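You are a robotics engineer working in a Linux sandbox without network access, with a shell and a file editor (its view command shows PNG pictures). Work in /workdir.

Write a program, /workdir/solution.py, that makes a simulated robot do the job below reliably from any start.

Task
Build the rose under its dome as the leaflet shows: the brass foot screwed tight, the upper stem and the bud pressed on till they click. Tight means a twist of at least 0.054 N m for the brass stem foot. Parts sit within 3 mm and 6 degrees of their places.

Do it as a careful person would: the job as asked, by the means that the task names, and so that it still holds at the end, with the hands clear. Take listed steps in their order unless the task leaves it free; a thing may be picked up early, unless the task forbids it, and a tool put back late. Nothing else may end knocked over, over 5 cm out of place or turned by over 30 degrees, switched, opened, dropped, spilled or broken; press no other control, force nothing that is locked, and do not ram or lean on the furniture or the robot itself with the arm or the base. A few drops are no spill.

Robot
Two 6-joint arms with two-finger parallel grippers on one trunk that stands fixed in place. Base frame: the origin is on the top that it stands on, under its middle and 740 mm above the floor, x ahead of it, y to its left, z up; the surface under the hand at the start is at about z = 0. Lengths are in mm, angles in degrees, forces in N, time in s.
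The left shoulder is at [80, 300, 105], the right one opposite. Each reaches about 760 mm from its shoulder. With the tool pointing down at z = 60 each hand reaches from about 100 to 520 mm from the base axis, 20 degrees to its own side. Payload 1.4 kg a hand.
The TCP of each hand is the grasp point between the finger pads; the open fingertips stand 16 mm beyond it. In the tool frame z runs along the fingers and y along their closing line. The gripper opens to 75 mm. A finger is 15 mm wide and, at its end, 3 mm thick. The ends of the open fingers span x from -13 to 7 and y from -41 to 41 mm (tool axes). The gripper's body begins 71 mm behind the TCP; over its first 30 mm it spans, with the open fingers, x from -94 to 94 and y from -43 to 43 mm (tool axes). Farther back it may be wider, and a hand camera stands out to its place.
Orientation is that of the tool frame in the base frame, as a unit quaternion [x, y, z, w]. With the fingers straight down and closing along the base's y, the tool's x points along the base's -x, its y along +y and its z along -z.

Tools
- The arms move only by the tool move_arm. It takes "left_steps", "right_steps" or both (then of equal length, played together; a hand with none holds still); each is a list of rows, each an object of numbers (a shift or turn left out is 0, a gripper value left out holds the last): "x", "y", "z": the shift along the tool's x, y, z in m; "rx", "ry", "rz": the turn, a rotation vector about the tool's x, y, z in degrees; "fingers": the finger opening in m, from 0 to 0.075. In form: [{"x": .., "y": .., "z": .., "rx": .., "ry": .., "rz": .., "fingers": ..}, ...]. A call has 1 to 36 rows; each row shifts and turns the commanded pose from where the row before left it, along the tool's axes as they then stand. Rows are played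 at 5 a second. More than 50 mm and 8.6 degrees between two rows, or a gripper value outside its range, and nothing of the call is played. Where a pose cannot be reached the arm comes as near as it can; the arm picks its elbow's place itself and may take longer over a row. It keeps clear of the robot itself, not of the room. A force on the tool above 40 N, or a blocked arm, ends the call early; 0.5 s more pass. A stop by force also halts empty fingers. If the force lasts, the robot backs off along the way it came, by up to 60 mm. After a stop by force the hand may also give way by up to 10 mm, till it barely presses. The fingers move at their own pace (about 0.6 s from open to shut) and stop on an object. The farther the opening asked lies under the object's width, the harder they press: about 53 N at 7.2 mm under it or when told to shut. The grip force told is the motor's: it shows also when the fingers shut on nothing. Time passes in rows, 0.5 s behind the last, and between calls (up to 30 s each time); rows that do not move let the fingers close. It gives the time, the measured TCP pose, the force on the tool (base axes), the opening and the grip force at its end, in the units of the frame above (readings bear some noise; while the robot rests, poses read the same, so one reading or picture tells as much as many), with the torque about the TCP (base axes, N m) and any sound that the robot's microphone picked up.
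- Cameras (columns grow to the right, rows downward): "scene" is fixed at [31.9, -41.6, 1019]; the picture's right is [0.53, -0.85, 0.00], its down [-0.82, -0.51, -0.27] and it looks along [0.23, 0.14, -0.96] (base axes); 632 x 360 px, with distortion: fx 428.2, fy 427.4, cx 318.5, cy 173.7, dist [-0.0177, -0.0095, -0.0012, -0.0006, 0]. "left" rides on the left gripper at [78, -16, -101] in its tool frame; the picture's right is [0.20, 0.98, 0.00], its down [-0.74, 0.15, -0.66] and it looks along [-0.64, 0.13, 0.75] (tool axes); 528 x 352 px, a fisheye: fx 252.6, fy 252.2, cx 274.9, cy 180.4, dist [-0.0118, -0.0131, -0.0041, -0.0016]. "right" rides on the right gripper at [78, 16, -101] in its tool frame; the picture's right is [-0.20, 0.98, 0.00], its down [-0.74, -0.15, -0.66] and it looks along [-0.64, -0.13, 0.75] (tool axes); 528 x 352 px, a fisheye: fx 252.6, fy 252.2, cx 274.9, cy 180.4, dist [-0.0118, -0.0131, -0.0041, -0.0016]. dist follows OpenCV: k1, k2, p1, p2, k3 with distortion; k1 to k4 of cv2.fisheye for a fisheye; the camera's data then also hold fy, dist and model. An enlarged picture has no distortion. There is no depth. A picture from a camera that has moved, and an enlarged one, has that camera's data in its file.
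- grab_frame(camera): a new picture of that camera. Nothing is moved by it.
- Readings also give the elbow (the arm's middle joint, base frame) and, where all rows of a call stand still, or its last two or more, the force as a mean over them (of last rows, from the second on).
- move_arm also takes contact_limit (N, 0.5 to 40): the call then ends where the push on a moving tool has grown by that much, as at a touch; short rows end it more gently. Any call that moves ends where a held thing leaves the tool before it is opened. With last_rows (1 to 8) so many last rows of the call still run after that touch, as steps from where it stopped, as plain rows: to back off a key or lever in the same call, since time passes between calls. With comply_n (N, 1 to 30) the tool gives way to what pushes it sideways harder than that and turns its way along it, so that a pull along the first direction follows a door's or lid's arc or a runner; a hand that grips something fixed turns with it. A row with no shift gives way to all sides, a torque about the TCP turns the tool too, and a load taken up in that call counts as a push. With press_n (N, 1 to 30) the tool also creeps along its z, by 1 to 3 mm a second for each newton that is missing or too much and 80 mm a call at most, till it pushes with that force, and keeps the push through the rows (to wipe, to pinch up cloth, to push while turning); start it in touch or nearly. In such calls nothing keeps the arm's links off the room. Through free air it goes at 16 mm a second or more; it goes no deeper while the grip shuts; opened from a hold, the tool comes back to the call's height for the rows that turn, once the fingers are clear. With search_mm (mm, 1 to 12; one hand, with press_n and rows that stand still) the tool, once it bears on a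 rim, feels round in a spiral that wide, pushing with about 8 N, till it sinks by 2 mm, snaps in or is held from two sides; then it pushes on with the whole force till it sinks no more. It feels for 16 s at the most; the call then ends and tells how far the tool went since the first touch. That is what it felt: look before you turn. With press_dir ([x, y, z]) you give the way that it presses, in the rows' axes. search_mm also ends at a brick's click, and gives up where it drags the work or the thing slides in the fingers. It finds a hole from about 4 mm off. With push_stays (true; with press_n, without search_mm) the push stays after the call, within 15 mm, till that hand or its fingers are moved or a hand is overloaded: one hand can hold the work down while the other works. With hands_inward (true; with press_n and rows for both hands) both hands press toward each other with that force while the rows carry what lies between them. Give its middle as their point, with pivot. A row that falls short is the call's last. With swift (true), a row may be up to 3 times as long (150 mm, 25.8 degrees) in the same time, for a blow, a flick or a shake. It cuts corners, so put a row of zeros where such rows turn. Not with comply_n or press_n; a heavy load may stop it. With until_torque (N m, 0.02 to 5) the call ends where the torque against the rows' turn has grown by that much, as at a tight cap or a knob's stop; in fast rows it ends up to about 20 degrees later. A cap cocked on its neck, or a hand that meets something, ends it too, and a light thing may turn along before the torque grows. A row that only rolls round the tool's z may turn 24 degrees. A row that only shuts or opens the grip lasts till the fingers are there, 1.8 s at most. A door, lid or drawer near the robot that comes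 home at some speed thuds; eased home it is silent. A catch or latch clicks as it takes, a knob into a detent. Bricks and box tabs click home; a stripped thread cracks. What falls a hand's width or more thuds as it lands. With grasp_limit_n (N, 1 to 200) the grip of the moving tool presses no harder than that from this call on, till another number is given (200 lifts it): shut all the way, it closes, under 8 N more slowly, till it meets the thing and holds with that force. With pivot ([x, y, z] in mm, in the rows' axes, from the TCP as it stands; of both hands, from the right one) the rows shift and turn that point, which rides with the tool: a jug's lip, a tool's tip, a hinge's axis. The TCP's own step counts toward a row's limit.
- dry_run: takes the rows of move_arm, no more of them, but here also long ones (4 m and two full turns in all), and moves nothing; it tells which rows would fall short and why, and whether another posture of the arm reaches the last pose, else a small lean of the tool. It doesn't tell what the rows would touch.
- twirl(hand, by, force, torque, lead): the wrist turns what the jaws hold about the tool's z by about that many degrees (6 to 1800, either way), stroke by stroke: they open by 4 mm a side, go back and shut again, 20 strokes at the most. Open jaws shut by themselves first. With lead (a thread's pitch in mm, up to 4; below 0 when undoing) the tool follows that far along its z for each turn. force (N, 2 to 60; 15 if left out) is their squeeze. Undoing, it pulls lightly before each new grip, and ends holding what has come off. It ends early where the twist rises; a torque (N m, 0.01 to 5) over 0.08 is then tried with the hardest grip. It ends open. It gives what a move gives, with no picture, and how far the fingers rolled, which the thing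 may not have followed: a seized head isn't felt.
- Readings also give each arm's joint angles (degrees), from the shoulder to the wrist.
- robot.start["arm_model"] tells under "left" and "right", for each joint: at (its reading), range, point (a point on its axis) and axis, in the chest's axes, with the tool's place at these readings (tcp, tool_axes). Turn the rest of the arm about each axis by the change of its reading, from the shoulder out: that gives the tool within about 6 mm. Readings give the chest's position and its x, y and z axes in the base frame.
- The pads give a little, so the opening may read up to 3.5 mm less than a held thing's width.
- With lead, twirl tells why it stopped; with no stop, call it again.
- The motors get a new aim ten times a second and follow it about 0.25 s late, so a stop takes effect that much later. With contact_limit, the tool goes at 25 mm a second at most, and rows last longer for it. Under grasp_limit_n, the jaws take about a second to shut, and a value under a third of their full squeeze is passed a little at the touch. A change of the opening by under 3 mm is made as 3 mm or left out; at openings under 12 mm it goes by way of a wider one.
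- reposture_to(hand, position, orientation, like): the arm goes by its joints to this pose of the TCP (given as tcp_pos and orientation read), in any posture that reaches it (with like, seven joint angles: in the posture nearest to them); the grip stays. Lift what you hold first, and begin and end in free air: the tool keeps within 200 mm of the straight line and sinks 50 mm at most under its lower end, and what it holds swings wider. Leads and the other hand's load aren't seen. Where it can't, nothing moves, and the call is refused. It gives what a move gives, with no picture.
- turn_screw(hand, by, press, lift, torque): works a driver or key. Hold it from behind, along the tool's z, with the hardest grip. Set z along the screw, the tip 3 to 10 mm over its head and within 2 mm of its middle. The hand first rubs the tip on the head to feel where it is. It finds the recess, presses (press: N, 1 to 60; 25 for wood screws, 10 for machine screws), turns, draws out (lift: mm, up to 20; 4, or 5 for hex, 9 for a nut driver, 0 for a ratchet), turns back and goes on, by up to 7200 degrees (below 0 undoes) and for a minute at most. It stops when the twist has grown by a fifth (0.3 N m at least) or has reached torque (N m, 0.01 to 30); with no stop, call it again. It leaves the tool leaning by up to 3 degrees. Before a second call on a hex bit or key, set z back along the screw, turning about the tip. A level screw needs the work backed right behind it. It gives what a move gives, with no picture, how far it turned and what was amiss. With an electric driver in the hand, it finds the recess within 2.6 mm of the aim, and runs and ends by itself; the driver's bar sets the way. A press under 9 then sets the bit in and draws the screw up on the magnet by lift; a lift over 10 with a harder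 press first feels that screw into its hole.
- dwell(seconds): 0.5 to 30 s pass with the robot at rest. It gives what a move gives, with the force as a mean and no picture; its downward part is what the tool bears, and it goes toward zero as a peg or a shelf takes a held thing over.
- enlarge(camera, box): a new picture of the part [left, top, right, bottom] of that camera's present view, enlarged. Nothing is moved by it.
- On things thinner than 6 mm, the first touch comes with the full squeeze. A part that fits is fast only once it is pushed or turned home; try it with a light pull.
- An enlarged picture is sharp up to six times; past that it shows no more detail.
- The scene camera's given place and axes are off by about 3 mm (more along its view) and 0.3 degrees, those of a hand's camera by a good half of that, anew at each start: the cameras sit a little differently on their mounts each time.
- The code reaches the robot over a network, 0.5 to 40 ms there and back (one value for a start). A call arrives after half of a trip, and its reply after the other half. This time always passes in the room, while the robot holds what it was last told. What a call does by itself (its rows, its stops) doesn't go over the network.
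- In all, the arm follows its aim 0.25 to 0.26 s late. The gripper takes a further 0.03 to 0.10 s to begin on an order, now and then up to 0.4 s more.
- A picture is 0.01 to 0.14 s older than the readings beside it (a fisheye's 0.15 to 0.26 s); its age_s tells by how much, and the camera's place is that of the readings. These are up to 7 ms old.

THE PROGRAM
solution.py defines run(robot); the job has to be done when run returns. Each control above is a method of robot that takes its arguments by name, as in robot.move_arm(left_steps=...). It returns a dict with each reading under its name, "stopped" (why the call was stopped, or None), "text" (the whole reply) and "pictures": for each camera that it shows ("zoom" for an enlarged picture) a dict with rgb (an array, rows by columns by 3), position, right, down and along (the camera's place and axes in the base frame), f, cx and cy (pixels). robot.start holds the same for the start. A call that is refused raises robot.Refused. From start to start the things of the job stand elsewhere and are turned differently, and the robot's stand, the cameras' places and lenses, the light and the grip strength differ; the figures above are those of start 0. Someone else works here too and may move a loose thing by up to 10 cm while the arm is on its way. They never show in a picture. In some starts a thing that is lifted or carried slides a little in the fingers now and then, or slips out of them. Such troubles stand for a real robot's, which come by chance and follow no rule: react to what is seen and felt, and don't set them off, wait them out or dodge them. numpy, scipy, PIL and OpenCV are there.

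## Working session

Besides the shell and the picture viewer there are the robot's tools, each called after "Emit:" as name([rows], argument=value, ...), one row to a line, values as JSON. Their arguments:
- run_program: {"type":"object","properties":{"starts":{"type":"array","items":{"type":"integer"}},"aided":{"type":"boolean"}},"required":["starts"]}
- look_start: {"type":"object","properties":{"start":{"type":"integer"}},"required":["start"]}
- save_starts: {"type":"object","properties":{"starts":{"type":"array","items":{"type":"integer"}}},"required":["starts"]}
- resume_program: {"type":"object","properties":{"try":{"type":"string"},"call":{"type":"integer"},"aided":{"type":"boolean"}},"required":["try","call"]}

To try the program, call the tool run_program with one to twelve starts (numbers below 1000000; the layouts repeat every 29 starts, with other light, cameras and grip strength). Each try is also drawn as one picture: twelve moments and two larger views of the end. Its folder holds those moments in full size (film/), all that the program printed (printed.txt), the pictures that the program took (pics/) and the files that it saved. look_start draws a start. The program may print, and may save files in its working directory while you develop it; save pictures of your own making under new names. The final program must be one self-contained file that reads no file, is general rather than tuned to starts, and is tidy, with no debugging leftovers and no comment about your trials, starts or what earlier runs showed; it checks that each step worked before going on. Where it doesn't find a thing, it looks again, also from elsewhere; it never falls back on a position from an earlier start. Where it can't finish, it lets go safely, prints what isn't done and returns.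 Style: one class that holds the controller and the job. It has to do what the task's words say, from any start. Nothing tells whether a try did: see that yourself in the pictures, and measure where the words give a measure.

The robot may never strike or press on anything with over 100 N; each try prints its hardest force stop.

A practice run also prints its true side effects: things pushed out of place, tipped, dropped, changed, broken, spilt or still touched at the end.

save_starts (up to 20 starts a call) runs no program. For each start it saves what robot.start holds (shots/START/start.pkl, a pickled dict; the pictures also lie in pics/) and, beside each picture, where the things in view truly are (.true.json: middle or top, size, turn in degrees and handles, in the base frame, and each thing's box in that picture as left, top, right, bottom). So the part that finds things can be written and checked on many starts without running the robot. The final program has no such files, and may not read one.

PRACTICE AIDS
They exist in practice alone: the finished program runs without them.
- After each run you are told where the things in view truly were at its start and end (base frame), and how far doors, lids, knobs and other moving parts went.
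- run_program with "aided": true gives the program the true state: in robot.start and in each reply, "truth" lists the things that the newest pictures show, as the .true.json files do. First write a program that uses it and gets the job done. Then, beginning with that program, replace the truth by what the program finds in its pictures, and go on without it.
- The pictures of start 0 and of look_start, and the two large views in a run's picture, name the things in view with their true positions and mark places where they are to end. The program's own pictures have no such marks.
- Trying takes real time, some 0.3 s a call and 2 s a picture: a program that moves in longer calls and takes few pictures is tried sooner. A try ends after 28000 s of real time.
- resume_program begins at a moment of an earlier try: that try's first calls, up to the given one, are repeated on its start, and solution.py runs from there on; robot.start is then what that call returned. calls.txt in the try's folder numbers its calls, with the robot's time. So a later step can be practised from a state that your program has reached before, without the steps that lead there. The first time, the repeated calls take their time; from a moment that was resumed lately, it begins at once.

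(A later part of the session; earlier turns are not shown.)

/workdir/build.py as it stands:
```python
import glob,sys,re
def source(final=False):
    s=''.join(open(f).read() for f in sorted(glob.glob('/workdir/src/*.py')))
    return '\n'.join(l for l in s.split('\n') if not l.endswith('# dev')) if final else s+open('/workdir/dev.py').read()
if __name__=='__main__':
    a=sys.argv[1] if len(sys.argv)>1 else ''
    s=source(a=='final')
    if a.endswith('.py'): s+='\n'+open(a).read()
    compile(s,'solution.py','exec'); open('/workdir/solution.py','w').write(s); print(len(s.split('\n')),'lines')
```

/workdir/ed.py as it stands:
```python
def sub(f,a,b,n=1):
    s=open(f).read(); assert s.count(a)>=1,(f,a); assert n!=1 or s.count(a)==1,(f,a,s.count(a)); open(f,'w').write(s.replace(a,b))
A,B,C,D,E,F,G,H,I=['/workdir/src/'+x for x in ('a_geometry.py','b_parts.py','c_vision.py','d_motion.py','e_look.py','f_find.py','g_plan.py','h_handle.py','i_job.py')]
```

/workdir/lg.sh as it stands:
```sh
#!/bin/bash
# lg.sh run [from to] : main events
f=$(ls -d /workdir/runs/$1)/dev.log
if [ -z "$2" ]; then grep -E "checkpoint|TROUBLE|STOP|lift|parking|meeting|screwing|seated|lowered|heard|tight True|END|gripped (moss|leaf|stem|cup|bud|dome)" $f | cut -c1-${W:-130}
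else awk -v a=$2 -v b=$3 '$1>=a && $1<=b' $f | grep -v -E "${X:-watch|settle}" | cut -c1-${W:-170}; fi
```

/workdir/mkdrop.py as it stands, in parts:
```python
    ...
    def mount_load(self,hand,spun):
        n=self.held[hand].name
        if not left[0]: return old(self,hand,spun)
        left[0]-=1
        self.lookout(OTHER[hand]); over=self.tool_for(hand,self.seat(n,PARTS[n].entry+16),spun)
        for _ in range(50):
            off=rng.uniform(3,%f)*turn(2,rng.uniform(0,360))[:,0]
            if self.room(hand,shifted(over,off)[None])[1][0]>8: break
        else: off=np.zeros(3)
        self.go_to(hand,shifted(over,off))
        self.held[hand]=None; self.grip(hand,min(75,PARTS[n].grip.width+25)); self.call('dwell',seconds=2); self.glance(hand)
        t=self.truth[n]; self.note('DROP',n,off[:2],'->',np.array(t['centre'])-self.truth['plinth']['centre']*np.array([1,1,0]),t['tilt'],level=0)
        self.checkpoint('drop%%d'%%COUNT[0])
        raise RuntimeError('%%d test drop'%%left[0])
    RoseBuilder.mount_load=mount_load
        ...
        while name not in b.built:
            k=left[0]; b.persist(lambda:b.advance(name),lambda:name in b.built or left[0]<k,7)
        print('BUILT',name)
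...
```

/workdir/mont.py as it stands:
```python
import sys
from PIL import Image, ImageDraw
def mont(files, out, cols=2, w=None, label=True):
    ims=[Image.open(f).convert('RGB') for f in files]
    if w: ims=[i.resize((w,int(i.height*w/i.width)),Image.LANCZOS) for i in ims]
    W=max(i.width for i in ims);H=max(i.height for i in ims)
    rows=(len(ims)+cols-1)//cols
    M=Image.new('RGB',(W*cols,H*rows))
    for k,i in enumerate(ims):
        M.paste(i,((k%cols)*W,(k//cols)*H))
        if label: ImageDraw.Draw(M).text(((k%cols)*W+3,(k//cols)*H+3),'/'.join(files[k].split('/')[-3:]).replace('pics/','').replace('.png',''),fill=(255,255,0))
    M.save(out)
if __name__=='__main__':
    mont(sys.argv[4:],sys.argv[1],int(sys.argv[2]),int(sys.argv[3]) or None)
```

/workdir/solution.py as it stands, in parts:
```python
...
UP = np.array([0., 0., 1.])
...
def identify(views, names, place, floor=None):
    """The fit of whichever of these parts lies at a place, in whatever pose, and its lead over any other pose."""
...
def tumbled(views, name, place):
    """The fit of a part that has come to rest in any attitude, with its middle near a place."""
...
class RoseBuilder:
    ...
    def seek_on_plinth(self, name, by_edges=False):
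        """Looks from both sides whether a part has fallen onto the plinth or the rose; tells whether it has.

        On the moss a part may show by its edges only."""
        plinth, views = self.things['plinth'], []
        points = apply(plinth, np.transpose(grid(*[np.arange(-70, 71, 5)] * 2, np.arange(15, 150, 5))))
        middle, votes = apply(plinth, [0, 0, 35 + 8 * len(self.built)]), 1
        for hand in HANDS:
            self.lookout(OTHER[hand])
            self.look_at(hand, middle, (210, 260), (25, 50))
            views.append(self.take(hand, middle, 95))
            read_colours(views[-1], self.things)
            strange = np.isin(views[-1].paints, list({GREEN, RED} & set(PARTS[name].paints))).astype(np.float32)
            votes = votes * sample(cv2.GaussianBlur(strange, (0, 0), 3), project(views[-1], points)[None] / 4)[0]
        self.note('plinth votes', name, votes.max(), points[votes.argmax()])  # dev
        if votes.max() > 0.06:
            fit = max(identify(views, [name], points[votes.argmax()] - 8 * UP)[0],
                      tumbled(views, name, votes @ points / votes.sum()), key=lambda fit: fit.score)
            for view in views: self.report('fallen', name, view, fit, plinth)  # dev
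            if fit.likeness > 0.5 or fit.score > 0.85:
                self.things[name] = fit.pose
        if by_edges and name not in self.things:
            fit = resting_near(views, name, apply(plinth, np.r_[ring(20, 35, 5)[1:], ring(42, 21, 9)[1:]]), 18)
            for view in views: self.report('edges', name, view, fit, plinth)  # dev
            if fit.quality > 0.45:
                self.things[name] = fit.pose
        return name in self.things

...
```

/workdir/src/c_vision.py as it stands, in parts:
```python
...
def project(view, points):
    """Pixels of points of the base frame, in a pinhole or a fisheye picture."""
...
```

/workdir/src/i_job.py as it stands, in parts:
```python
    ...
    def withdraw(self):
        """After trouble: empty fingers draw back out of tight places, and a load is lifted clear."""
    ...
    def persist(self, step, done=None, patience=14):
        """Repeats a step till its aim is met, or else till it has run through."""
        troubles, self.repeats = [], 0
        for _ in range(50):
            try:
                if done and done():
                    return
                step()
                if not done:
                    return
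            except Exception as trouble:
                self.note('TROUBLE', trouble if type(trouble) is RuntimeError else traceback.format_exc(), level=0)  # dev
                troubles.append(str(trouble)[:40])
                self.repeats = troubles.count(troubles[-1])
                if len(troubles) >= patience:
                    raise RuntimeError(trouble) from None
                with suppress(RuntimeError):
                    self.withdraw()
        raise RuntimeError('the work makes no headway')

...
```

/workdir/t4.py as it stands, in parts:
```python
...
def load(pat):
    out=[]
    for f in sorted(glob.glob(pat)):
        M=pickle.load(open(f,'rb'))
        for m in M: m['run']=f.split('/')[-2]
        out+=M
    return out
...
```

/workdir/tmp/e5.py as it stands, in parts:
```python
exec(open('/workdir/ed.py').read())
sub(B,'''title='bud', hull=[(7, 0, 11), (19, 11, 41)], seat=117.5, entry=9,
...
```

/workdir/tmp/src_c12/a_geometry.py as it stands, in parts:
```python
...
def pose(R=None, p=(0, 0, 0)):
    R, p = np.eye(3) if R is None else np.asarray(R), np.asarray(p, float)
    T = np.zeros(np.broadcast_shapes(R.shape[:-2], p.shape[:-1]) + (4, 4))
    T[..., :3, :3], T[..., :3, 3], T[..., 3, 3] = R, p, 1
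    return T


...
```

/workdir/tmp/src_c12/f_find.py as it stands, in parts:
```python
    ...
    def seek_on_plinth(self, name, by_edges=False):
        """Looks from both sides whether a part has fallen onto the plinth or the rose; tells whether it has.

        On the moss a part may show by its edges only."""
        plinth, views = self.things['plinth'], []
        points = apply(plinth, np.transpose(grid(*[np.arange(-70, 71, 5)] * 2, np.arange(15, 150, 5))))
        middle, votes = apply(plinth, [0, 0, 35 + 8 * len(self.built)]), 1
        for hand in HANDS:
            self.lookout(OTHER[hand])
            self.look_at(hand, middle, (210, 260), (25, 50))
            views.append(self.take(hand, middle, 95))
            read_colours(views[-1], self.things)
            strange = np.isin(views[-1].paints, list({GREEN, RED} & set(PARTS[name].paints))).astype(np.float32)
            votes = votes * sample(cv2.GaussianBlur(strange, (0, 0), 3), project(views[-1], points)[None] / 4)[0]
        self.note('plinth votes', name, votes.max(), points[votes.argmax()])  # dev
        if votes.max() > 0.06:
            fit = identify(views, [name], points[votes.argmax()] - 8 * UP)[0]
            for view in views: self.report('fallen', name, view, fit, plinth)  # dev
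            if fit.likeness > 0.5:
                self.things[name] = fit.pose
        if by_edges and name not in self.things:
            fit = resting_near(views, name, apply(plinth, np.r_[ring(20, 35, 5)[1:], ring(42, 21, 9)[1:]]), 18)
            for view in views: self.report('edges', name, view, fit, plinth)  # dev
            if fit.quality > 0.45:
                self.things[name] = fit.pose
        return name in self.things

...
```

```bash
cd /workdir && X='settle|watch' W=150 bash lg.sh 064_start185 676 823 | grep -v TEXT | grep -v -E "measure|base|offset" | head -30; python - <<'EOF'
import glob,pickle,numpy as np
exec(open('/workdir/lab.py').read())
P=np.array([192,-128,18.]); out=[]
for f in sorted(glob.glob('/workdir/runs/064*/view*.pk')):
    v=SimpleNamespace(**pickle.load(open(f,'rb')))
    if v.call>915: break
    p=project(v,P)
    if (p>0).all() and (p<528).all() and (P-v.pose[:3,3])@v.pose[:3,2]>0: out.append((v.call,v.truth['stem']['yaw']))
print(out)
EOF
```

```text
692  1534 plinth votes leaf 0.34 [411.74  13.6   73.88]
692  1534 fallen leaf left q 0.66 like 0.50 shown 1.00 [409.7   17.13  51.46] tilt 72.58 shift [18.05 -1.31 42.56] turn 72.51
692  1534 fallen leaf right q 0.66 like 0.50 shown 1.00 [409.7   17.13  51.46] tilt 72.58 shift [18.05 -1.31 42.56] turn 72.51
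692  1534 lift leaf left tilt -255 score 23.99 direct True
712  1586 gripped leaf left 13.50 miss [-0.33 -1.16  0.09]
714  1590 load leaf left q 0.36 like 0.87 shown 0.22 [413.45  19.13  93.17] tilt 77.17 shift [ 3.16 -0.46  1.31] turn 6.42
714  1590 meeting leaf [290.73 127.27  69.81] tilt 0.00 apart 5.67 n 197 [10.83]
727  1614 load leaf left q 0.38 like 0.88 shown 0.20 [292.45 121.6   62.56] tilt 64.53 shift [0.38 4.66 1.1 ] turn 3.13
747  1661 gripped leaf right 13.50 miss [-0.7   0.25 -1.08]
785  1730 plinth votes leaf 0.03 [391.73  18.59  68.9 ]
786  1730 blob [286. 140.] 0.64
791  1745 lead leaf 0.36 1
793  1754 lead leaf 1.51 2
793  1754 inspect leaf left q 0.79 like 0.94 shown 0.99 [283.18 141.96   8.46] tilt 0.20 shift [ -2.82   1.96 -12.54] turn 0.20
793  1754 inspect leaf left q 0.79 like 0.94 shown 0.99 [283.18 141.96   8.46] tilt 0.20 shift [ -2.82   1.96 -12.54] turn 0.20
793  1754 lift leaf left tilt 12 score 15.12 direct True
809  1786 gripped leaf left 13.50 miss [-0.77  0.01 -0.67]
811  1790 load leaf left q 0.44 like 0.90 shown 0.37 [284.6  139.97  48.6 ] tilt 5.45 shift [ 0.6  -2.16 -0.46] turn 5.32
823  1811 DROP leaf [-14.04 -14.49] -> [-24. -22.  60.] 80
823  1811 checkpoint drop823 823
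823  1811 TROUBLE 5 test drop
[(681, -25.0), (684, -25.0), (690, -25.0), (693, -25.0), (695, -25.0), (700, -25.0), (702, -25.0), (715, -25.0), (717, -25.0), (719, -25.0), (721, -25.0), (723, -25.0), (725, -25.0), (756, -25.0), (758, -25.0), (760, -25.0), (762, -25.0), (764, -25.0), (766, -25.0), (770, -25.0), (772, -25.0), (774, -25.0), (775, -25.0), (781, -25.0), (783, -25.0), (786, -25.0), (787, -25.0), (795, -25.0), (797, -25.0), (812, -25.0), (814, -25.0), (816, -25.0), (818, -25.0), (823, -25.0), (824, -25.0), (827, -25.0), (834, -25.0), (836, -25.0), (839, -25.0), (841, -25.0), (848, -25.0), (850, -25.0), (852, -25.0), (871, -25.0), (874, -25.0), (876, -25.0), (879, -25.0), (881, -25.0), (888, -25.0), (891, -25.0), (897, -25.0), (899, -25.0), (915, 49.0)]
```

```bash
cd /workdir && sed -i 's/left\[0\]<k,7)/left[0]<k or k==0 and 0,7)/' mkdrop.py && python - <<'EOF'
s=open('/workdir/mkdrop.py').read()
s=s.replace("raise RuntimeError('%%d test drop'%%left[0])","self.withdraw()").replace("left[0]<k or k==0 and 0,7)","left[0]<k,8)")
open('/workdir/mkdrop.py','w').write(s)
EOF
python mkdrop.py 060_start178 cup 6 35 && python build.py x27.py
```

```text
call 683
2362 lines
```

Emit:
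resume_program(try="060_start178", call=683, aided=true)

```text
start 178: the program ran to its end; ended at 3110 s after 782 calls; force stops 0; side effects: none; picture: runs/065_start178/film.png
truly, at the start (base frame, mm): round plinth middle [310.0, -50.0, 32.0], turned -90.0 degrees; moss ring middle [265.0, 85.0, 15.0], turned -90.0 degrees; leaf trio middle [304.0, 196.0, 16.0], turned -71.0 degrees; petal cup middle [397.0, 73.0, 23.0], turned -45.0 degrees; clear dome middle [412.0, -185.0, 100.0], turned -90.0 degrees; brass stem foot middle [291.0, -136.0, 16.0], turned 97.0 degrees; upper stem middle [180.0, -62.0, 8.0], turned -160.0 degrees; inner bud middle [474.0, 150.0, 29.0], turned 80.0 degrees; rose dome leaflet middle [597.0, -123.0, 133.0], turned -92.0 degrees; rose dome board middle [340.0, -50.0, 9.0], turned -90.0 degrees; kraft stock box middle [688.0, 304.0, 23.0], turned -88.0 degrees; kraft stock box middle [688.0, 396.0, 23.0], turned -94.0 degrees; kraft stock box middle [688.0, 488.0, 23.0], turned -87.0 degrees
truly, at the end (base frame, mm): round plinth middle [310.0, -51.0, 32.0], turned -95.0 degrees; moss ring middle [310.0, -51.0, 38.0], turned -116.0 degrees; leaf trio middle [304.0, -56.0, 88.0], turned -139.0 degrees; petal cup middle [310.0, -52.0, 133.0], turned -179.0 degrees; clear dome middle [412.0, -185.0, 100.0], turned -90.0 degrees; brass stem foot middle [310.0, -51.0, 73.0], turned 42.0 degrees; upper stem middle [310.0, -51.0, 114.0], turned 1.0 degrees; inner bud middle [538.0, 145.0, 20.0], turned 90.0 degrees; rose dome board middle [340.0, -50.0, 9.0], turned -90.0 degrees; rose dome leaflet middle [597.0, -123.0, 133.0], turned -92.0 degrees
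718  1550 DROP cup [29.69 -6.65] -> [128.  63.  23.] 0
786  1682 DROP cup [-15.2  -22.61] -> [-56. -75.  23.] 180
943  2026 DROP cup [23.15 14.44] -> [76. 54. 23.] 180
1055  2270 TROUBLE the petal cup is not where it was
1119  2396 DROP cup [-11.86  -8.24] -> [-68. -51.  30.] 163
1241  2651 DROP cup [5.75 0.2 ] -> [125. 196.  23.] 0
1298  2763 DROP cup [-19.78  22.73] -> [-54.  51.  33.] 156
BUILT cup
```

```bash
cd /workdir && python - <<'EOF'
exec(open('/workdir/ed.py').read())
sub(F,'''            fit = max(identify(views, [name], points[votes.argmax()] - 8 * UP)[0],
                      tumbled(views, name, votes @ points / votes.sum()), key=lambda fit: fit.score)
''','''            fit = identify(views, [name], points[votes.argmax()] - 8 * UP)[0]
            if fit.score < 1:
                fit = max(fit, tumbled(views, name, votes @ points / votes.sum()), key=lambda fit: fit.score)
''')
EOF
rm -rf tmp/src_c13; cp -r src tmp/src_c13; python build.py final && awk 'length>120' solution.py | wc -l; grep -n -i -E "# dev|note\(|pickle|open\(|truth|checkpoint|traceback|start[0-9]|trial" solution.py | head; python -m pyflakes solution.py 2>&1 | head; diff -r tmp/src_c12 src; md5sum solution.py
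```

```text
2221 lines
0
python3.13: No module named pyflakes
diff -r tmp/src_c12/c_vision.py src/c_vision.py
346a347,357
> def tumbled(views, name, place):
>     """The fit of a part that has come to rest in any attitude, with its middle near a place."""
>     shape = PARTS[name]
>     yaw, tilt, spin = grid(np.arange(0, 360, 30), np.arange(15, 180, 30), np.arange(0, 120, 30) if shape.wires else [0])
>     R = turn(2, yaw) @ turn(1, tilt) @ turn(2, spin)
>     rough = [centred(views, shape, T) for T in pose(R, place - shape.middle * R[..., 2])]
>     guesses = [nestled(views, shape, T)[1] for _, T in sorted(rough, key=lambda item: -item[0])[:12]]
>     fits = [refine(views, shape, T, T, covariance(3, 3, 4, 5), (9, 6, 3, 2, 1.5, 1.2)) for T in guesses]
>     return max((judged(views, name, fit) for fit in fits), key=lambda fit: fit.score)
> 
> 
diff -r tmp/src_c12/f_find.py src/f_find.py
139a140,141
>             if fit.score < 1:
>                 fit = max(fit, tumbled(views, name, votes @ points / votes.sum()), key=lambda fit: fit.score)
141c143
<             if fit.likeness > 0.5:
---
>             if fit.likeness > 0.5 or fit.score > 0.85:
diff -r tmp/src_c12/i_job.py src/i_job.py
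84c84
<                     raise
---
>                     raise RuntimeError(trouble) from None
36221338cfd1c5b0731e0ef08701ecf1  solution.py
```

Emit:
run_program(starts=[25,26,27,28,198,210,215,219,228,229,230,231])

```text
start 25: the program ran to its end; ended at 2377 s after 1123 calls; force stops 0; side effects: none; picture: runs/066_start25/film.png
truly, at the start (base frame, mm): round plinth middle [318.0, -51.0, 32.0], turned -95.0 degrees; moss ring middle [284.0, 87.0, 15.0], turned -95.0 degrees; leaf trio middle [283.0, 187.0, 16.0], turned 100.0 degrees; petal cup middle [393.0, 78.0, 23.0], turned -95.0 degrees; clear dome middle [409.0, -194.0, 100.0], turned -95.0 degrees; brass stem foot middle [415.0, -98.0, 16.0], turned -18.0 degrees; upper stem middle [223.0, 35.0, 17.0], turned -87.0 degrees; inner bud middle [361.0, 153.0, 29.0], turned 122.0 degrees; rose dome board middle [348.0, -54.0, 9.0], turned -95.0 degrees; kraft stock box middle [688.0, 304.0, 23.0], turned -88.0 degrees; kraft stock box middle [688.0, 396.0, 23.0], turned -94.0 degrees; rose dome leaflet middle [620.0, -53.0, 133.0], turned -90.0 degrees; kraft stock box middle [688.0, 488.0, 23.0], turned -87.0 degrees
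truly, at the end (base frame, mm): round plinth middle [319.0, -50.0, 32.0], turned -96.0 degrees; moss ring middle [320.0, -51.0, 38.0], turned 58.0 degrees; leaf trio middle [312.0, -46.0, 88.0], turned 149.0 degrees; petal cup middle [319.0, -50.0, 133.0], turned -95.0 degrees; clear dome middle [319.0, -49.0, 115.0], turned -77.0 degrees; brass stem foot middle [319.0, -50.0, 73.0], turned 74.0 degrees; upper stem middle [319.0, -50.0, 114.0], turned -153.0 degrees; inner bud middle [319.0, -50.0, 147.0], turned 103.0 degrees; rose dome board middle [348.0, -54.0, 9.0], turned -95.0 degrees

start 26: the program ran to its end; ended at 2030 s after 983 calls; force stops 0; side effects: none; picture: runs/066_start26/film.png
truly, at the start (base frame, mm): round plinth middle [328.0, -36.0, 32.0], turned 84.0 degrees; moss ring middle [294.0, 108.0, 15.0], turned -23.0 degrees; leaf trio middle [305.0, 223.0, 16.0], turned 26.0 degrees; petal cup middle [412.0, 70.0, 23.0], turned 152.0 degrees; clear dome middle [397.0, -192.0, 100.0], turned -96.0 degrees; brass stem foot middle [298.0, -165.0, 16.0], turned 112.0 degrees; upper stem middle [308.0, -235.0, 18.0], turned -115.0 degrees; inner bud middle [410.0, 209.0, 29.0], turned -64.0 degrees; rose dome board middle [340.0, -50.0, 9.0], turned -96.0 degrees; kraft stock box middle [688.0, 304.0, 23.0], turned -88.0 degrees; kraft stock box middle [688.0, 396.0, 23.0], turned -94.0 degrees; rose dome leaflet middle [620.0, -50.0, 133.0], turned -90.0 degrees; kraft stock box middle [688.0, 488.0, 23.0], turned -87.0 degrees; wreath board middle [475.0, 495.0, -250.0], turned -90.0 degrees
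truly, at the end (base frame, mm): round plinth middle [330.0, -36.0, 32.0], turned 81.0 degrees; moss ring middle [330.0, -37.0, 38.0], turned -36.0 degrees; leaf trio middle [337.0, -34.0, 88.0], turned 17.0 degrees; petal cup middle [330.0, -36.0, 133.0], turned 157.0 degrees; clear dome middle [330.0, -36.0, 115.0], turned -76.0 degrees; brass stem foot middle [330.0, -36.0, 73.0], turned -163.0 degrees; upper stem middle [330.0, -36.0, 114.0], turned 138.0 degrees; inner bud middle [330.0, -36.0, 147.0], turned -95.0 degrees

start 27: the program ran to its end; ended at 2001 s after 956 calls; force stops 0; side effects: none; picture: runs/066_start27/film.png
truly, at the start (base frame, mm): round plinth middle [297.0, 47.0, 32.0], turned -90.0 degrees; moss ring middle [272.0, 161.0, 15.0], turned -118.0 degrees; leaf trio middle [281.0, 345.0, 16.0], turned -121.0 degrees; petal cup middle [363.0, 182.0, 23.0], turned -90.0 degrees; clear dome middle [399.0, -89.0, 100.0], turned -90.0 degrees; brass stem foot middle [392.0, 13.0, 16.0], turned 94.0 degrees; upper stem middle [163.0, -32.0, 8.0], turned 155.0 degrees; inner bud middle [461.0, 212.0, 29.0], turned -8.0 degrees; rose dome board middle [327.0, 47.0, 9.0], turned -90.0 degrees; rose dome leaflet middle [612.0, 53.0, 133.0], turned -86.0 degrees; kraft stock box middle [688.0, 404.0, 23.0], turned -88.0 degrees; kraft stock box middle [688.0, 588.0, 23.0], turned -87.0 degrees
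truly, at the end (base frame, mm): round plinth middle [299.0, 48.0, 32.0], turned -92.0 degrees; moss ring middle [300.0, 48.0, 38.0], turned -8.0 degrees; leaf trio middle [295.0, 54.0, 88.0], turned 126.0 degrees; petal cup middle [299.0, 47.0, 133.0], turned -124.0 degrees; clear dome middle [299.0, 47.0, 115.0], turned -88.0 degrees; brass stem foot middle [299.0, 48.0, 73.0], turned -95.0 degrees; upper stem middle [299.0, 48.0, 114.0], turned 56.0 degrees; inner bud middle [299.0, 48.0, 147.0], turned -43.0 degrees; rose dome board middle [328.0, 47.0, 9.0], turned -90.0 degrees

start 28: the program ran to its end; ended at 4275 s after 2153 calls; force stops 0; side effects: none; picture: runs/066_start28/film.png
truly, at the start (base frame, mm): round plinth middle [310.0, 100.0, 32.0], turned -90.0 degrees; moss ring middle [288.0, 217.0, 15.0], turned -9.0 degrees; leaf trio middle [432.0, 325.0, 16.0], turned 50.0 degrees; petal cup middle [375.0, 235.0, 23.0], turned -90.0 degrees; clear dome middle [412.0, -35.0, 100.0], turned -90.0 degrees; brass stem foot middle [423.0, 112.0, 16.0], turned -29.0 degrees; upper stem middle [176.0, -8.0, 8.0], turned -165.0 degrees; inner bud middle [452.0, 215.0, 29.0], turned -94.0 degrees; rose dome board middle [340.0, 100.0, 9.0], turned -90.0 degrees; rose dome leaflet middle [600.0, 165.0, 133.0], turned -89.0 degrees; kraft stock box middle [688.0, 454.0, 23.0], turned -88.0 degrees
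truly, at the end (base frame, mm): round plinth middle [309.0, 100.0, 32.0], turned -92.0 degrees; moss ring middle [310.0, 100.0, 38.0], turned 15.0 degrees; leaf trio middle [316.0, 103.0, 88.0], turned 26.0 degrees; petal cup middle [309.0, 100.0, 133.0], turned -129.0 degrees; clear dome middle [432.0, -113.0, 62.0], turned -155.0 degrees; brass stem foot middle [309.0, 100.0, 73.0], turned 14.0 degrees; upper stem middle [309.0, 100.0, 114.0], turned 50.0 degrees; inner bud middle [309.0, 100.0, 147.0], turned -102.0 degrees; rose dome board middle [340.0, 100.0, 9.0], turned -90.0 degrees; rose dome leaflet middle [600.0, 165.0, 133.0], turned -89.0 degrees
Stopped, because the dome was not found. Not done: dome.

start 198: the program ran to its end; ended at 1809 s after 883 calls; force stops 0; side effects: none; picture: runs/066_start198/film.png
truly, at the start (base frame, mm): round plinth middle [319.0, -33.0, 32.0], turned 9.0 degrees; moss ring middle [273.0, 85.0, 15.0], turned -87.0 degrees; leaf trio middle [362.0, 182.0, 16.0], turned 34.0 degrees; petal cup middle [383.0, 89.0, 23.0], turned -87.0 degrees; clear dome middle [395.0, -195.0, 100.0], turned 28.0 degrees; brass stem foot middle [280.0, -185.0, 37.0], turned -87.0 degrees; upper stem middle [187.0, -60.0, 8.0], turned 168.0 degrees; inner bud middle [455.0, 70.0, 29.0], turned 14.0 degrees; rose dome board middle [354.0, -47.0, 9.0], turned -87.0 degrees; kraft stock box middle [688.0, 304.0, 23.0], turned -88.0 degrees; kraft stock box middle [688.0, 396.0, 23.0], turned -94.0 degrees; rose dome leaflet middle [620.0, -50.0, 133.0], turned -90.0 degrees; kraft stock box middle [688.0, 488.0, 23.0], turned -87.0 degrees
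truly, at the end (base frame, mm): round plinth middle [319.0, -32.0, 32.0], turned 8.0 degrees; moss ring middle [320.0, -31.0, 38.0], turned -88.0 degrees; leaf trio middle [327.0, -30.0, 88.0], turned 12.0 degrees; petal cup middle [319.0, -32.0, 133.0], turned -72.0 degrees; clear dome middle [320.0, -31.0, 115.0], turned 59.0 degrees; brass stem foot middle [319.0, -32.0, 73.0], turned -97.0 degrees; upper stem middle [319.0, -32.0, 114.0], turned 147.0 degrees; inner bud middle [319.0, -32.0, 147.0], turned -5.0 degrees; rose dome board middle [354.0, -47.0, 9.0], turned -87.0 degrees

start 210: the simulator could not run this start; take another

start 215: the program ran to its end; ended at 2211 s after 1065 calls; force stops 0; side effects: none; picture: runs/066_start215/film.png
truly, at the start (base frame, mm): round plinth middle [305.0, -32.0, 32.0], turned -91.0 degrees; moss ring middle [262.0, 103.0, 15.0], turned -91.0 degrees; leaf trio middle [314.0, 212.0, 16.0], turned -148.0 degrees; petal cup middle [372.0, 102.0, 23.0], turned -91.0 degrees; clear dome middle [405.0, -169.0, 100.0], turned -91.0 degrees; brass stem foot middle [417.0, -76.0, 16.0], turned -16.0 degrees; upper stem middle [186.0, -215.0, 11.0], turned 109.0 degrees; inner bud middle [409.0, 340.0, 20.0], turned 13.0 degrees; rose dome board middle [335.0, -33.0, 9.0], turned -91.0 degrees; kraft stock box middle [688.0, 304.0, 23.0], turned -88.0 degrees; rose dome leaflet middle [613.0, -51.0, 133.0], turned -94.0 degrees; kraft stock box middle [688.0, 396.0, 23.0], turned -94.0 degrees; kraft stock box middle [688.0, 488.0, 23.0], turned -87.0 degrees
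truly, at the end (base frame, mm): round plinth middle [305.0, -32.0, 32.0], turned -91.0 degrees; moss ring middle [305.0, -31.0, 38.0], turned -115.0 degrees; leaf trio middle [297.0, -32.0, 88.0], turned -178.0 degrees; petal cup middle [305.0, -32.0, 133.0], turned -107.0 degrees; clear dome middle [304.0, -32.0, 115.0], turned -57.0 degrees; brass stem foot middle [305.0, -32.0, 73.0], turned -145.0 degrees; upper stem middle [305.0, -32.0, 114.0], turned -4.0 degrees; inner bud middle [305.0, -32.0, 147.0], turned -102.0 degrees

start 219: the program ran to its end; ended at 2268 s after 1087 calls; force stops 0; side effects: none; picture: runs/066_start219/film.png
truly, at the start (base frame, mm): round plinth middle [314.0, -42.0, 32.0], turned -91.0 degrees; moss ring middle [270.0, 94.0, 15.0], turned -91.0 degrees; leaf trio middle [349.0, 249.0, 16.0], turned -54.0 degrees; petal cup middle [405.0, 83.0, 23.0], turned 150.0 degrees; clear dome middle [414.0, -178.0, 100.0], turned -91.0 degrees; brass stem foot middle [327.0, -199.0, 16.0], turned -65.0 degrees; upper stem middle [170.0, 24.0, 9.0], turned -18.0 degrees; inner bud middle [503.0, 144.0, 16.0], turned -47.0 degrees; rose dome board middle [344.0, -42.0, 9.0], turned -91.0 degrees; kraft stock box middle [688.0, 304.0, 23.0], turned -88.0 degrees; kraft stock box middle [688.0, 396.0, 23.0], turned -94.0 degrees; rose dome leaflet middle [623.0, -53.0, 133.0], turned -90.0 degrees; kraft stock box middle [688.0, 488.0, 23.0], turned -87.0 degrees
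truly, at the end (base frame, mm): round plinth middle [314.0, -43.0, 32.0], turned -91.0 degrees; moss ring middle [314.0, -43.0, 38.0], turned 173.0 degrees; leaf trio middle [309.0, -48.0, 88.0], turned -137.0 degrees; petal cup middle [314.0, -43.0, 133.0], turned -169.0 degrees; clear dome middle [315.0, -43.0, 115.0], turned -70.0 degrees; brass stem foot middle [314.0, -43.0, 73.0], turned 108.0 degrees; upper stem middle [314.0, -43.0, 114.0], turned -116.0 degrees; inner bud middle [314.0, -43.0, 147.0], turned 132.0 degrees

start 228: the program ran to its end; ended at 1909 s after 910 calls; force stops 0; side effects: none; picture: runs/066_start228/film.png
truly, at the start (base frame, mm): round plinth middle [318.0, -51.0, 32.0], turned -95.0 degrees; moss ring middle [284.0, 87.0, 15.0], turned -95.0 degrees; leaf trio middle [283.0, 187.0, 16.0], turned 100.0 degrees; petal cup middle [393.0, 78.0, 23.0], turned -95.0 degrees; clear dome middle [409.0, -194.0, 100.0], turned -95.0 degrees; brass stem foot middle [415.0, -98.0, 16.0], turned -18.0 degrees; upper stem middle [223.0, 35.0, 17.0], turned -87.0 degrees; inner bud middle [361.0, 153.0, 29.0], turned 122.0 degrees; rose dome board middle [348.0, -54.0, 9.0], turned -95.0 degrees; kraft stock box middle [688.0, 304.0, 23.0], turned -88.0 degrees; kraft stock box middle [688.0, 396.0, 23.0], turned -94.0 degrees; rose dome leaflet middle [620.0, -53.0, 133.0], turned -90.0 degrees; kraft stock box middle [688.0, 488.0, 23.0], turned -87.0 degrees
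truly, at the end (base frame, mm): round plinth middle [318.0, -52.0, 32.0], turned -95.0 degrees; moss ring middle [319.0, -52.0, 38.0], turned -100.0 degrees; leaf trio middle [311.0, -48.0, 88.0], turned 147.0 degrees; petal cup middle [318.0, -52.0, 133.0], turned -75.0 degrees; clear dome middle [318.0, -53.0, 115.0], turned -75.0 degrees; brass stem foot middle [318.0, -52.0, 73.0], turned 67.0 degrees; upper stem middle [318.0, -52.0, 114.0], turned -130.0 degrees; inner bud middle [318.0, -52.0, 147.0], turned 103.0 degrees; rose dome board middle [348.0, -54.0, 9.0], turned -95.0 degrees

start 229: the program ran to its end; ended at 2015 s after 936 calls; force stops 0; side effects: none; picture: runs/066_start229/film.png
truly, at the start (base frame, mm): round plinth middle [328.0, -36.0, 32.0], turned 84.0 degrees; moss ring middle [294.0, 108.0, 15.0], turned -23.0 degrees; leaf trio middle [305.0, 223.0, 16.0], turned 26.0 degrees; petal cup middle [412.0, 70.0, 23.0], turned 152.0 degrees; clear dome middle [397.0, -192.0, 100.0], turned -96.0 degrees; brass stem foot middle [298.0, -165.0, 16.0], turned 112.0 degrees; upper stem middle [308.0, -235.0, 18.0], turned -115.0 degrees; inner bud middle [410.0, 209.0, 29.0], turned -64.0 degrees; rose dome board middle [340.0, -50.0, 9.0], turned -96.0 degrees; kraft stock box middle [688.0, 304.0, 23.0], turned -88.0 degrees; kraft stock box middle [688.0, 396.0, 23.0], turned -94.0 degrees; rose dome leaflet middle [620.0, -50.0, 133.0], turned -90.0 degrees; kraft stock box middle [688.0, 488.0, 23.0], turned -87.0 degrees
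truly, at the end (base frame, mm): round plinth middle [329.0, -36.0, 32.0], turned 80.0 degrees; moss ring middle [328.0, -36.0, 38.0], turned 154.0 degrees; leaf trio middle [336.0, -32.0, 88.0], turned 32.0 degrees; petal cup middle [328.0, -36.0, 133.0], turned 128.0 degrees; clear dome middle [328.0, -35.0, 115.0], turned -75.0 degrees; brass stem foot middle [329.0, -36.0, 73.0], turned 177.0 degrees; upper stem middle [329.0, -36.0, 114.0], turned 146.0 degrees; inner bud middle [329.0, -36.0, 147.0], turned -93.0 degrees

start 230: the program ran to its end; ended at 2089 s after 979 calls; force stops 0; side effects: none; picture: runs/066_start230/film.png
truly, at the start (base frame, mm): round plinth middle [297.0, 47.0, 32.0], turned -90.0 degrees; moss ring middle [272.0, 161.0, 15.0], turned -118.0 degrees; leaf trio middle [281.0, 345.0, 16.0], turned -121.0 degrees; petal cup middle [363.0, 182.0, 23.0], turned -90.0 degrees; clear dome middle [399.0, -89.0, 100.0], turned -90.0 degrees; brass stem foot middle [392.0, 13.0, 16.0], turned 94.0 degrees; upper stem middle [163.0, -32.0, 8.0], turned 155.0 degrees; inner bud middle [461.0, 212.0, 29.0], turned -8.0 degrees; rose dome board middle [327.0, 47.0, 9.0], turned -90.0 degrees; rose dome leaflet middle [612.0, 53.0, 133.0], turned -86.0 degrees; kraft stock box middle [688.0, 404.0, 23.0], turned -88.0 degrees; kraft stock box middle [688.0, 496.0, 23.0], turned -94.0 degrees; kraft stock box middle [688.0, 588.0, 23.0], turned -87.0 degrees
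truly, at the end (base frame, mm): round plinth middle [298.0, 47.0, 32.0], turned -94.0 degrees; moss ring middle [298.0, 47.0, 38.0], turned -43.0 degrees; leaf trio middle [292.0, 53.0, 88.0], turned 138.0 degrees; petal cup middle [298.0, 47.0, 133.0], turned -121.0 degrees; clear dome middle [299.0, 48.0, 115.0], turned -104.0 degrees; brass stem foot middle [298.0, 47.0, 73.0], turned -152.0 degrees; upper stem middle [298.0, 47.0, 114.0], turned -13.0 degrees; inner bud middle [298.0, 47.0, 147.0], turned -48.0 degrees; rose dome board middle [328.0, 47.0, 9.0], turned -90.0 degrees

start 231: the program ran to its end; ended at 1871 s after 890 calls; force stops 0; side effects: none; picture: runs/066_start231/film.png
truly, at the start (base frame, mm): round plinth middle [310.0, 100.0, 32.0], turned -90.0 degrees; moss ring middle [288.0, 217.0, 15.0], turned -9.0 degrees; leaf trio middle [432.0, 325.0, 16.0], turned 50.0 degrees; petal cup middle [375.0, 235.0, 23.0], turned -90.0 degrees; clear dome middle [412.0, -35.0, 100.0], turned -90.0 degrees; brass stem foot middle [423.0, 112.0, 16.0], turned -29.0 degrees; upper stem middle [176.0, -8.0, 8.0], turned -165.0 degrees; inner bud middle [452.0, 215.0, 29.0], turned -94.0 degrees; rose dome board middle [340.0, 100.0, 9.0], turned -90.0 degrees; rose dome leaflet middle [600.0, 165.0, 133.0], turned -89.0 degrees; kraft stock box middle [688.0, 454.0, 23.0], turned -88.0 degrees; kraft stock box middle [688.0, 546.0, 23.0], turned -94.0 degrees
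truly, at the end (base frame, mm): round plinth middle [308.0, 100.0, 32.0], turned -90.0 degrees; moss ring middle [308.0, 100.0, 38.0], turned -88.0 degrees; leaf trio middle [316.0, 103.0, 88.0], turned 23.0 degrees; petal cup middle [309.0, 99.0, 133.0], turned -121.0 degrees; clear dome middle [308.0, 100.0, 115.0], turned -89.0 degrees; brass stem foot middle [308.0, 100.0, 73.0], turned -146.0 degrees; upper stem middle [308.0, 100.0, 114.0], turned -136.0 degrees; inner bud middle [308.0, 100.0, 147.0], turned -134.0 degrees; rose dome board middle [340.0, 100.0, 9.0], turned -90.0 degrees; rose dome leaflet middle [600.0, 165.0, 133.0], turned -89.0 degrees
```

```bash
cd /workdir && cp solution.py tmp/final_c13.py; ls runs/066_start28 | head; ls runs/066_start28/pics | wc -l; wc -l runs/066_start28/calls.txt; grep -n -v -E "move_arm$|enlarge$|dwell$|grab_frame$" runs/066_start28/calls.txt | head -20
```

```text
calls.txt
film
film.png
pics
printed.txt
solution.py
2172
2153 runs/066_start28/calls.txt
1:1 0.8 s reposture_to
4:4 7.4 s reposture_to
840:840 1734.3 s reposture_to
841:841 1735.1 s reposture_to
```

View /workdir/runs/066_start28/film.png

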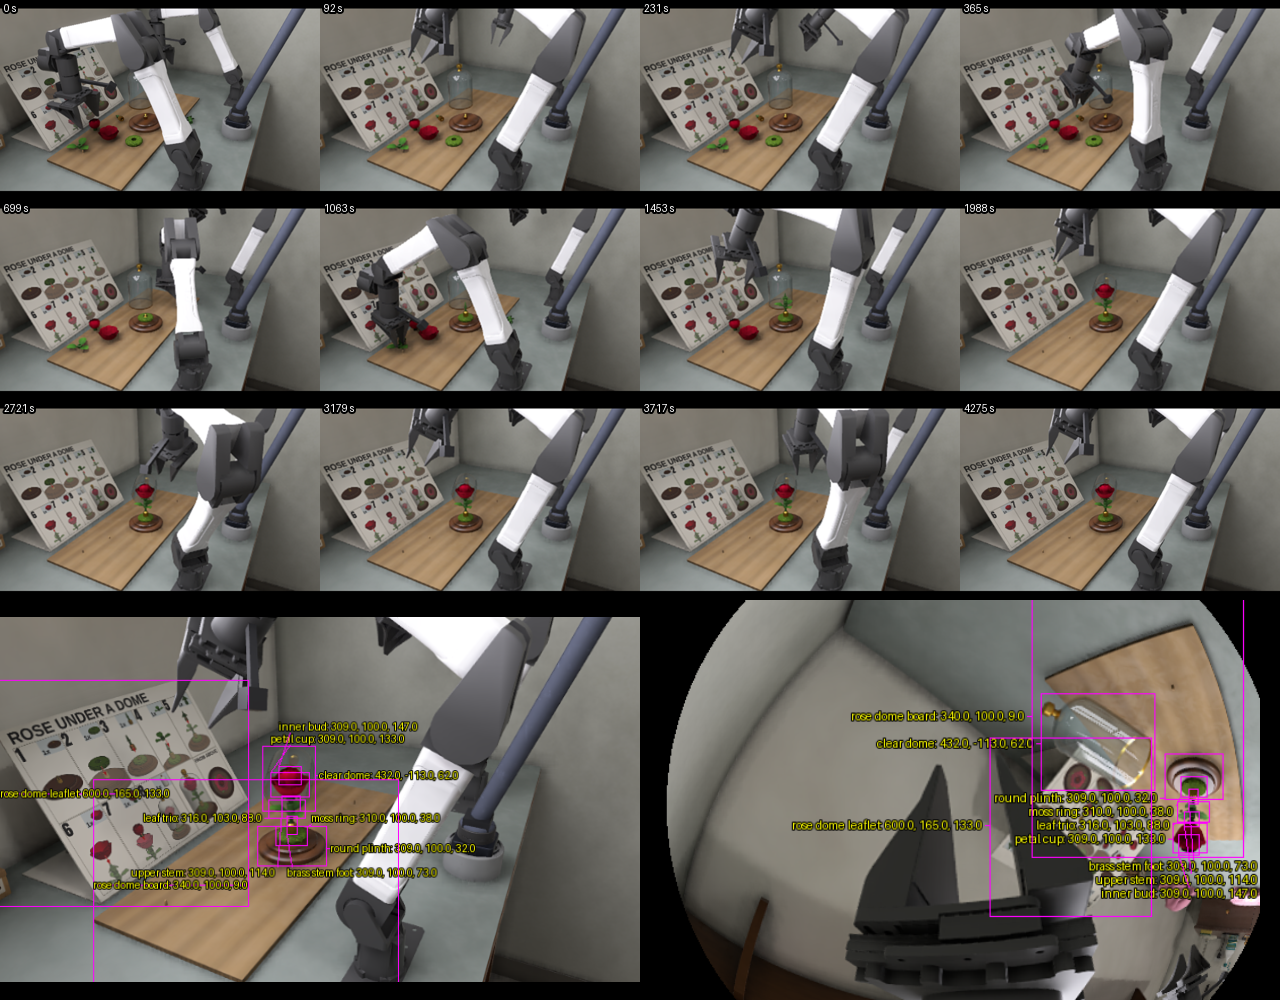

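```bash
cd /workdir && sed -n '826,848p' runs/066_start28/calls.txt | tr '\n' ';'; python - <<'EOF'
import re,glob,os
calls=[l.split() for l in open('/workdir/runs/066_start28/calls.txt')]
pics=sorted([f for f in glob.glob('/workdir/runs/066_start28/pics/*.png') if not os.path.basename(f).startswith('000')],key=lambda f:int(os.path.basename(f).split('_')[0]))
pc=[int(c[0]) for c in calls if c[-1] in('enlarge','grab_frame')]
print(len(pics),len(pc))
sel=[(c,f) for c,f in zip(pc,pics) if 826<=c<=850]
print([c for c,f in sel]); os.system('python /workdir/mont.py /workdir/tmp/m1.png 4 320 '+' '.join(f for c,f in sel[:12]))
EOF
```

```text
826 1708.1 s move_arm;827 1710.4 s move_arm;828 1712.8 s move_arm;829 1715.1 s move_arm;830 1717.5 s move_arm;831 1718.8 s move_arm;832 1722.5 s move_arm;833 1722.5 s enlarge;834 1723.4 s enlarge;835 1727.1 s move_arm;836 1727.1 s enlarge;837 1730.8 s move_arm;838 1730.8 s enlarge;839 1733.6 s move_arm;840 1734.3 s reposture_to;841 1735.1 s reposture_to;842 1736.2 s move_arm;843 1737.2 s dwell;844 1737.2 s grab_frame;845 1738.3 s dwell;846 1738.3 s grab_frame;847 1738.4 s enlarge;848 1738.6 s enlarge;1083 1083
[833, 834, 836, 838, 844, 846, 847, 848, 850]
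```

View /workdir/tmp/m1.png

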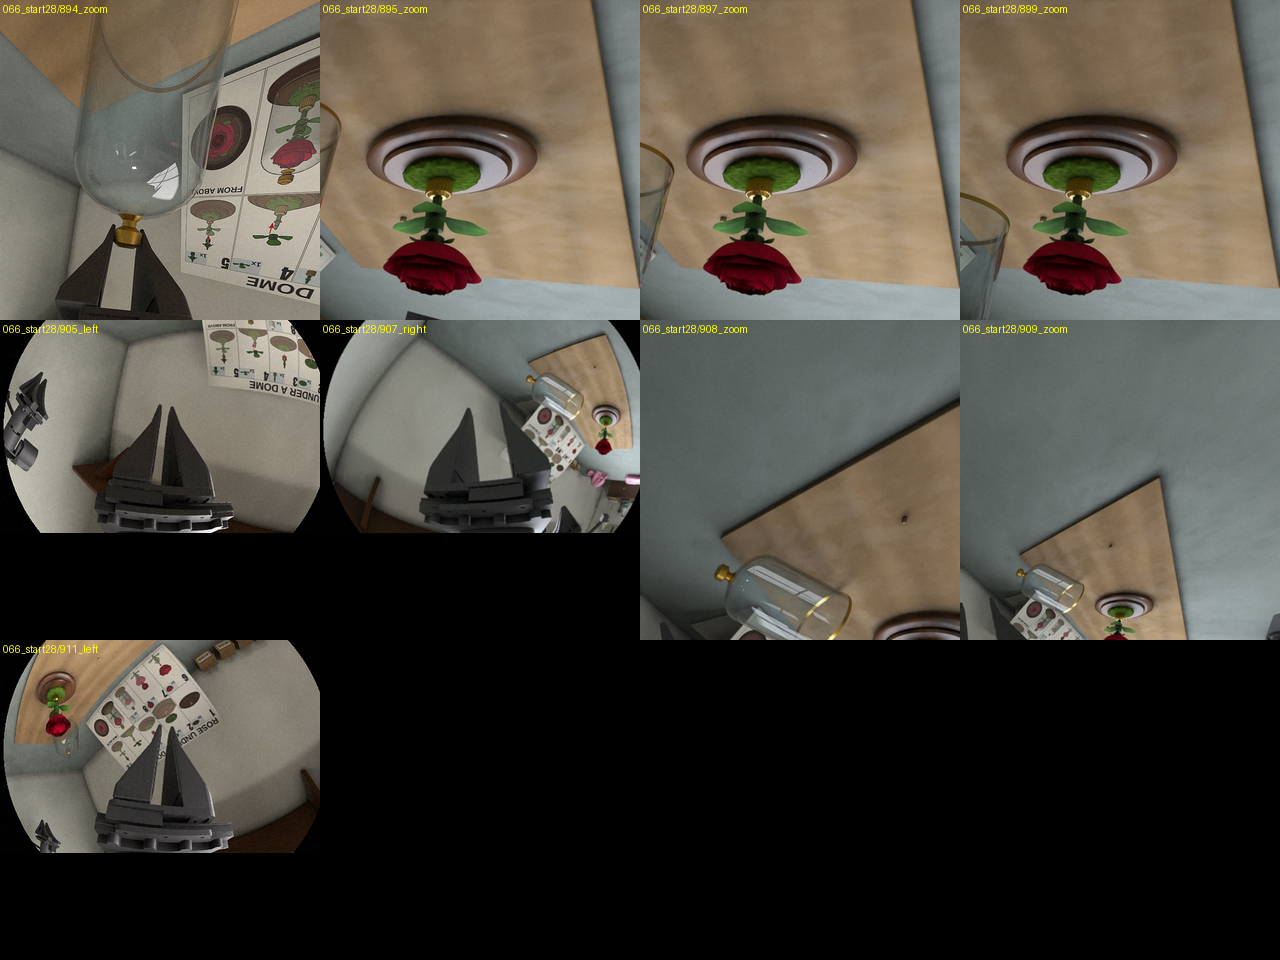

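Emit:
save_starts(starts=[28])

```text
shots/28: start.pkl, pics/000_scene.true.json, pics/000_right.true.json, pics/000_left.true.json
```

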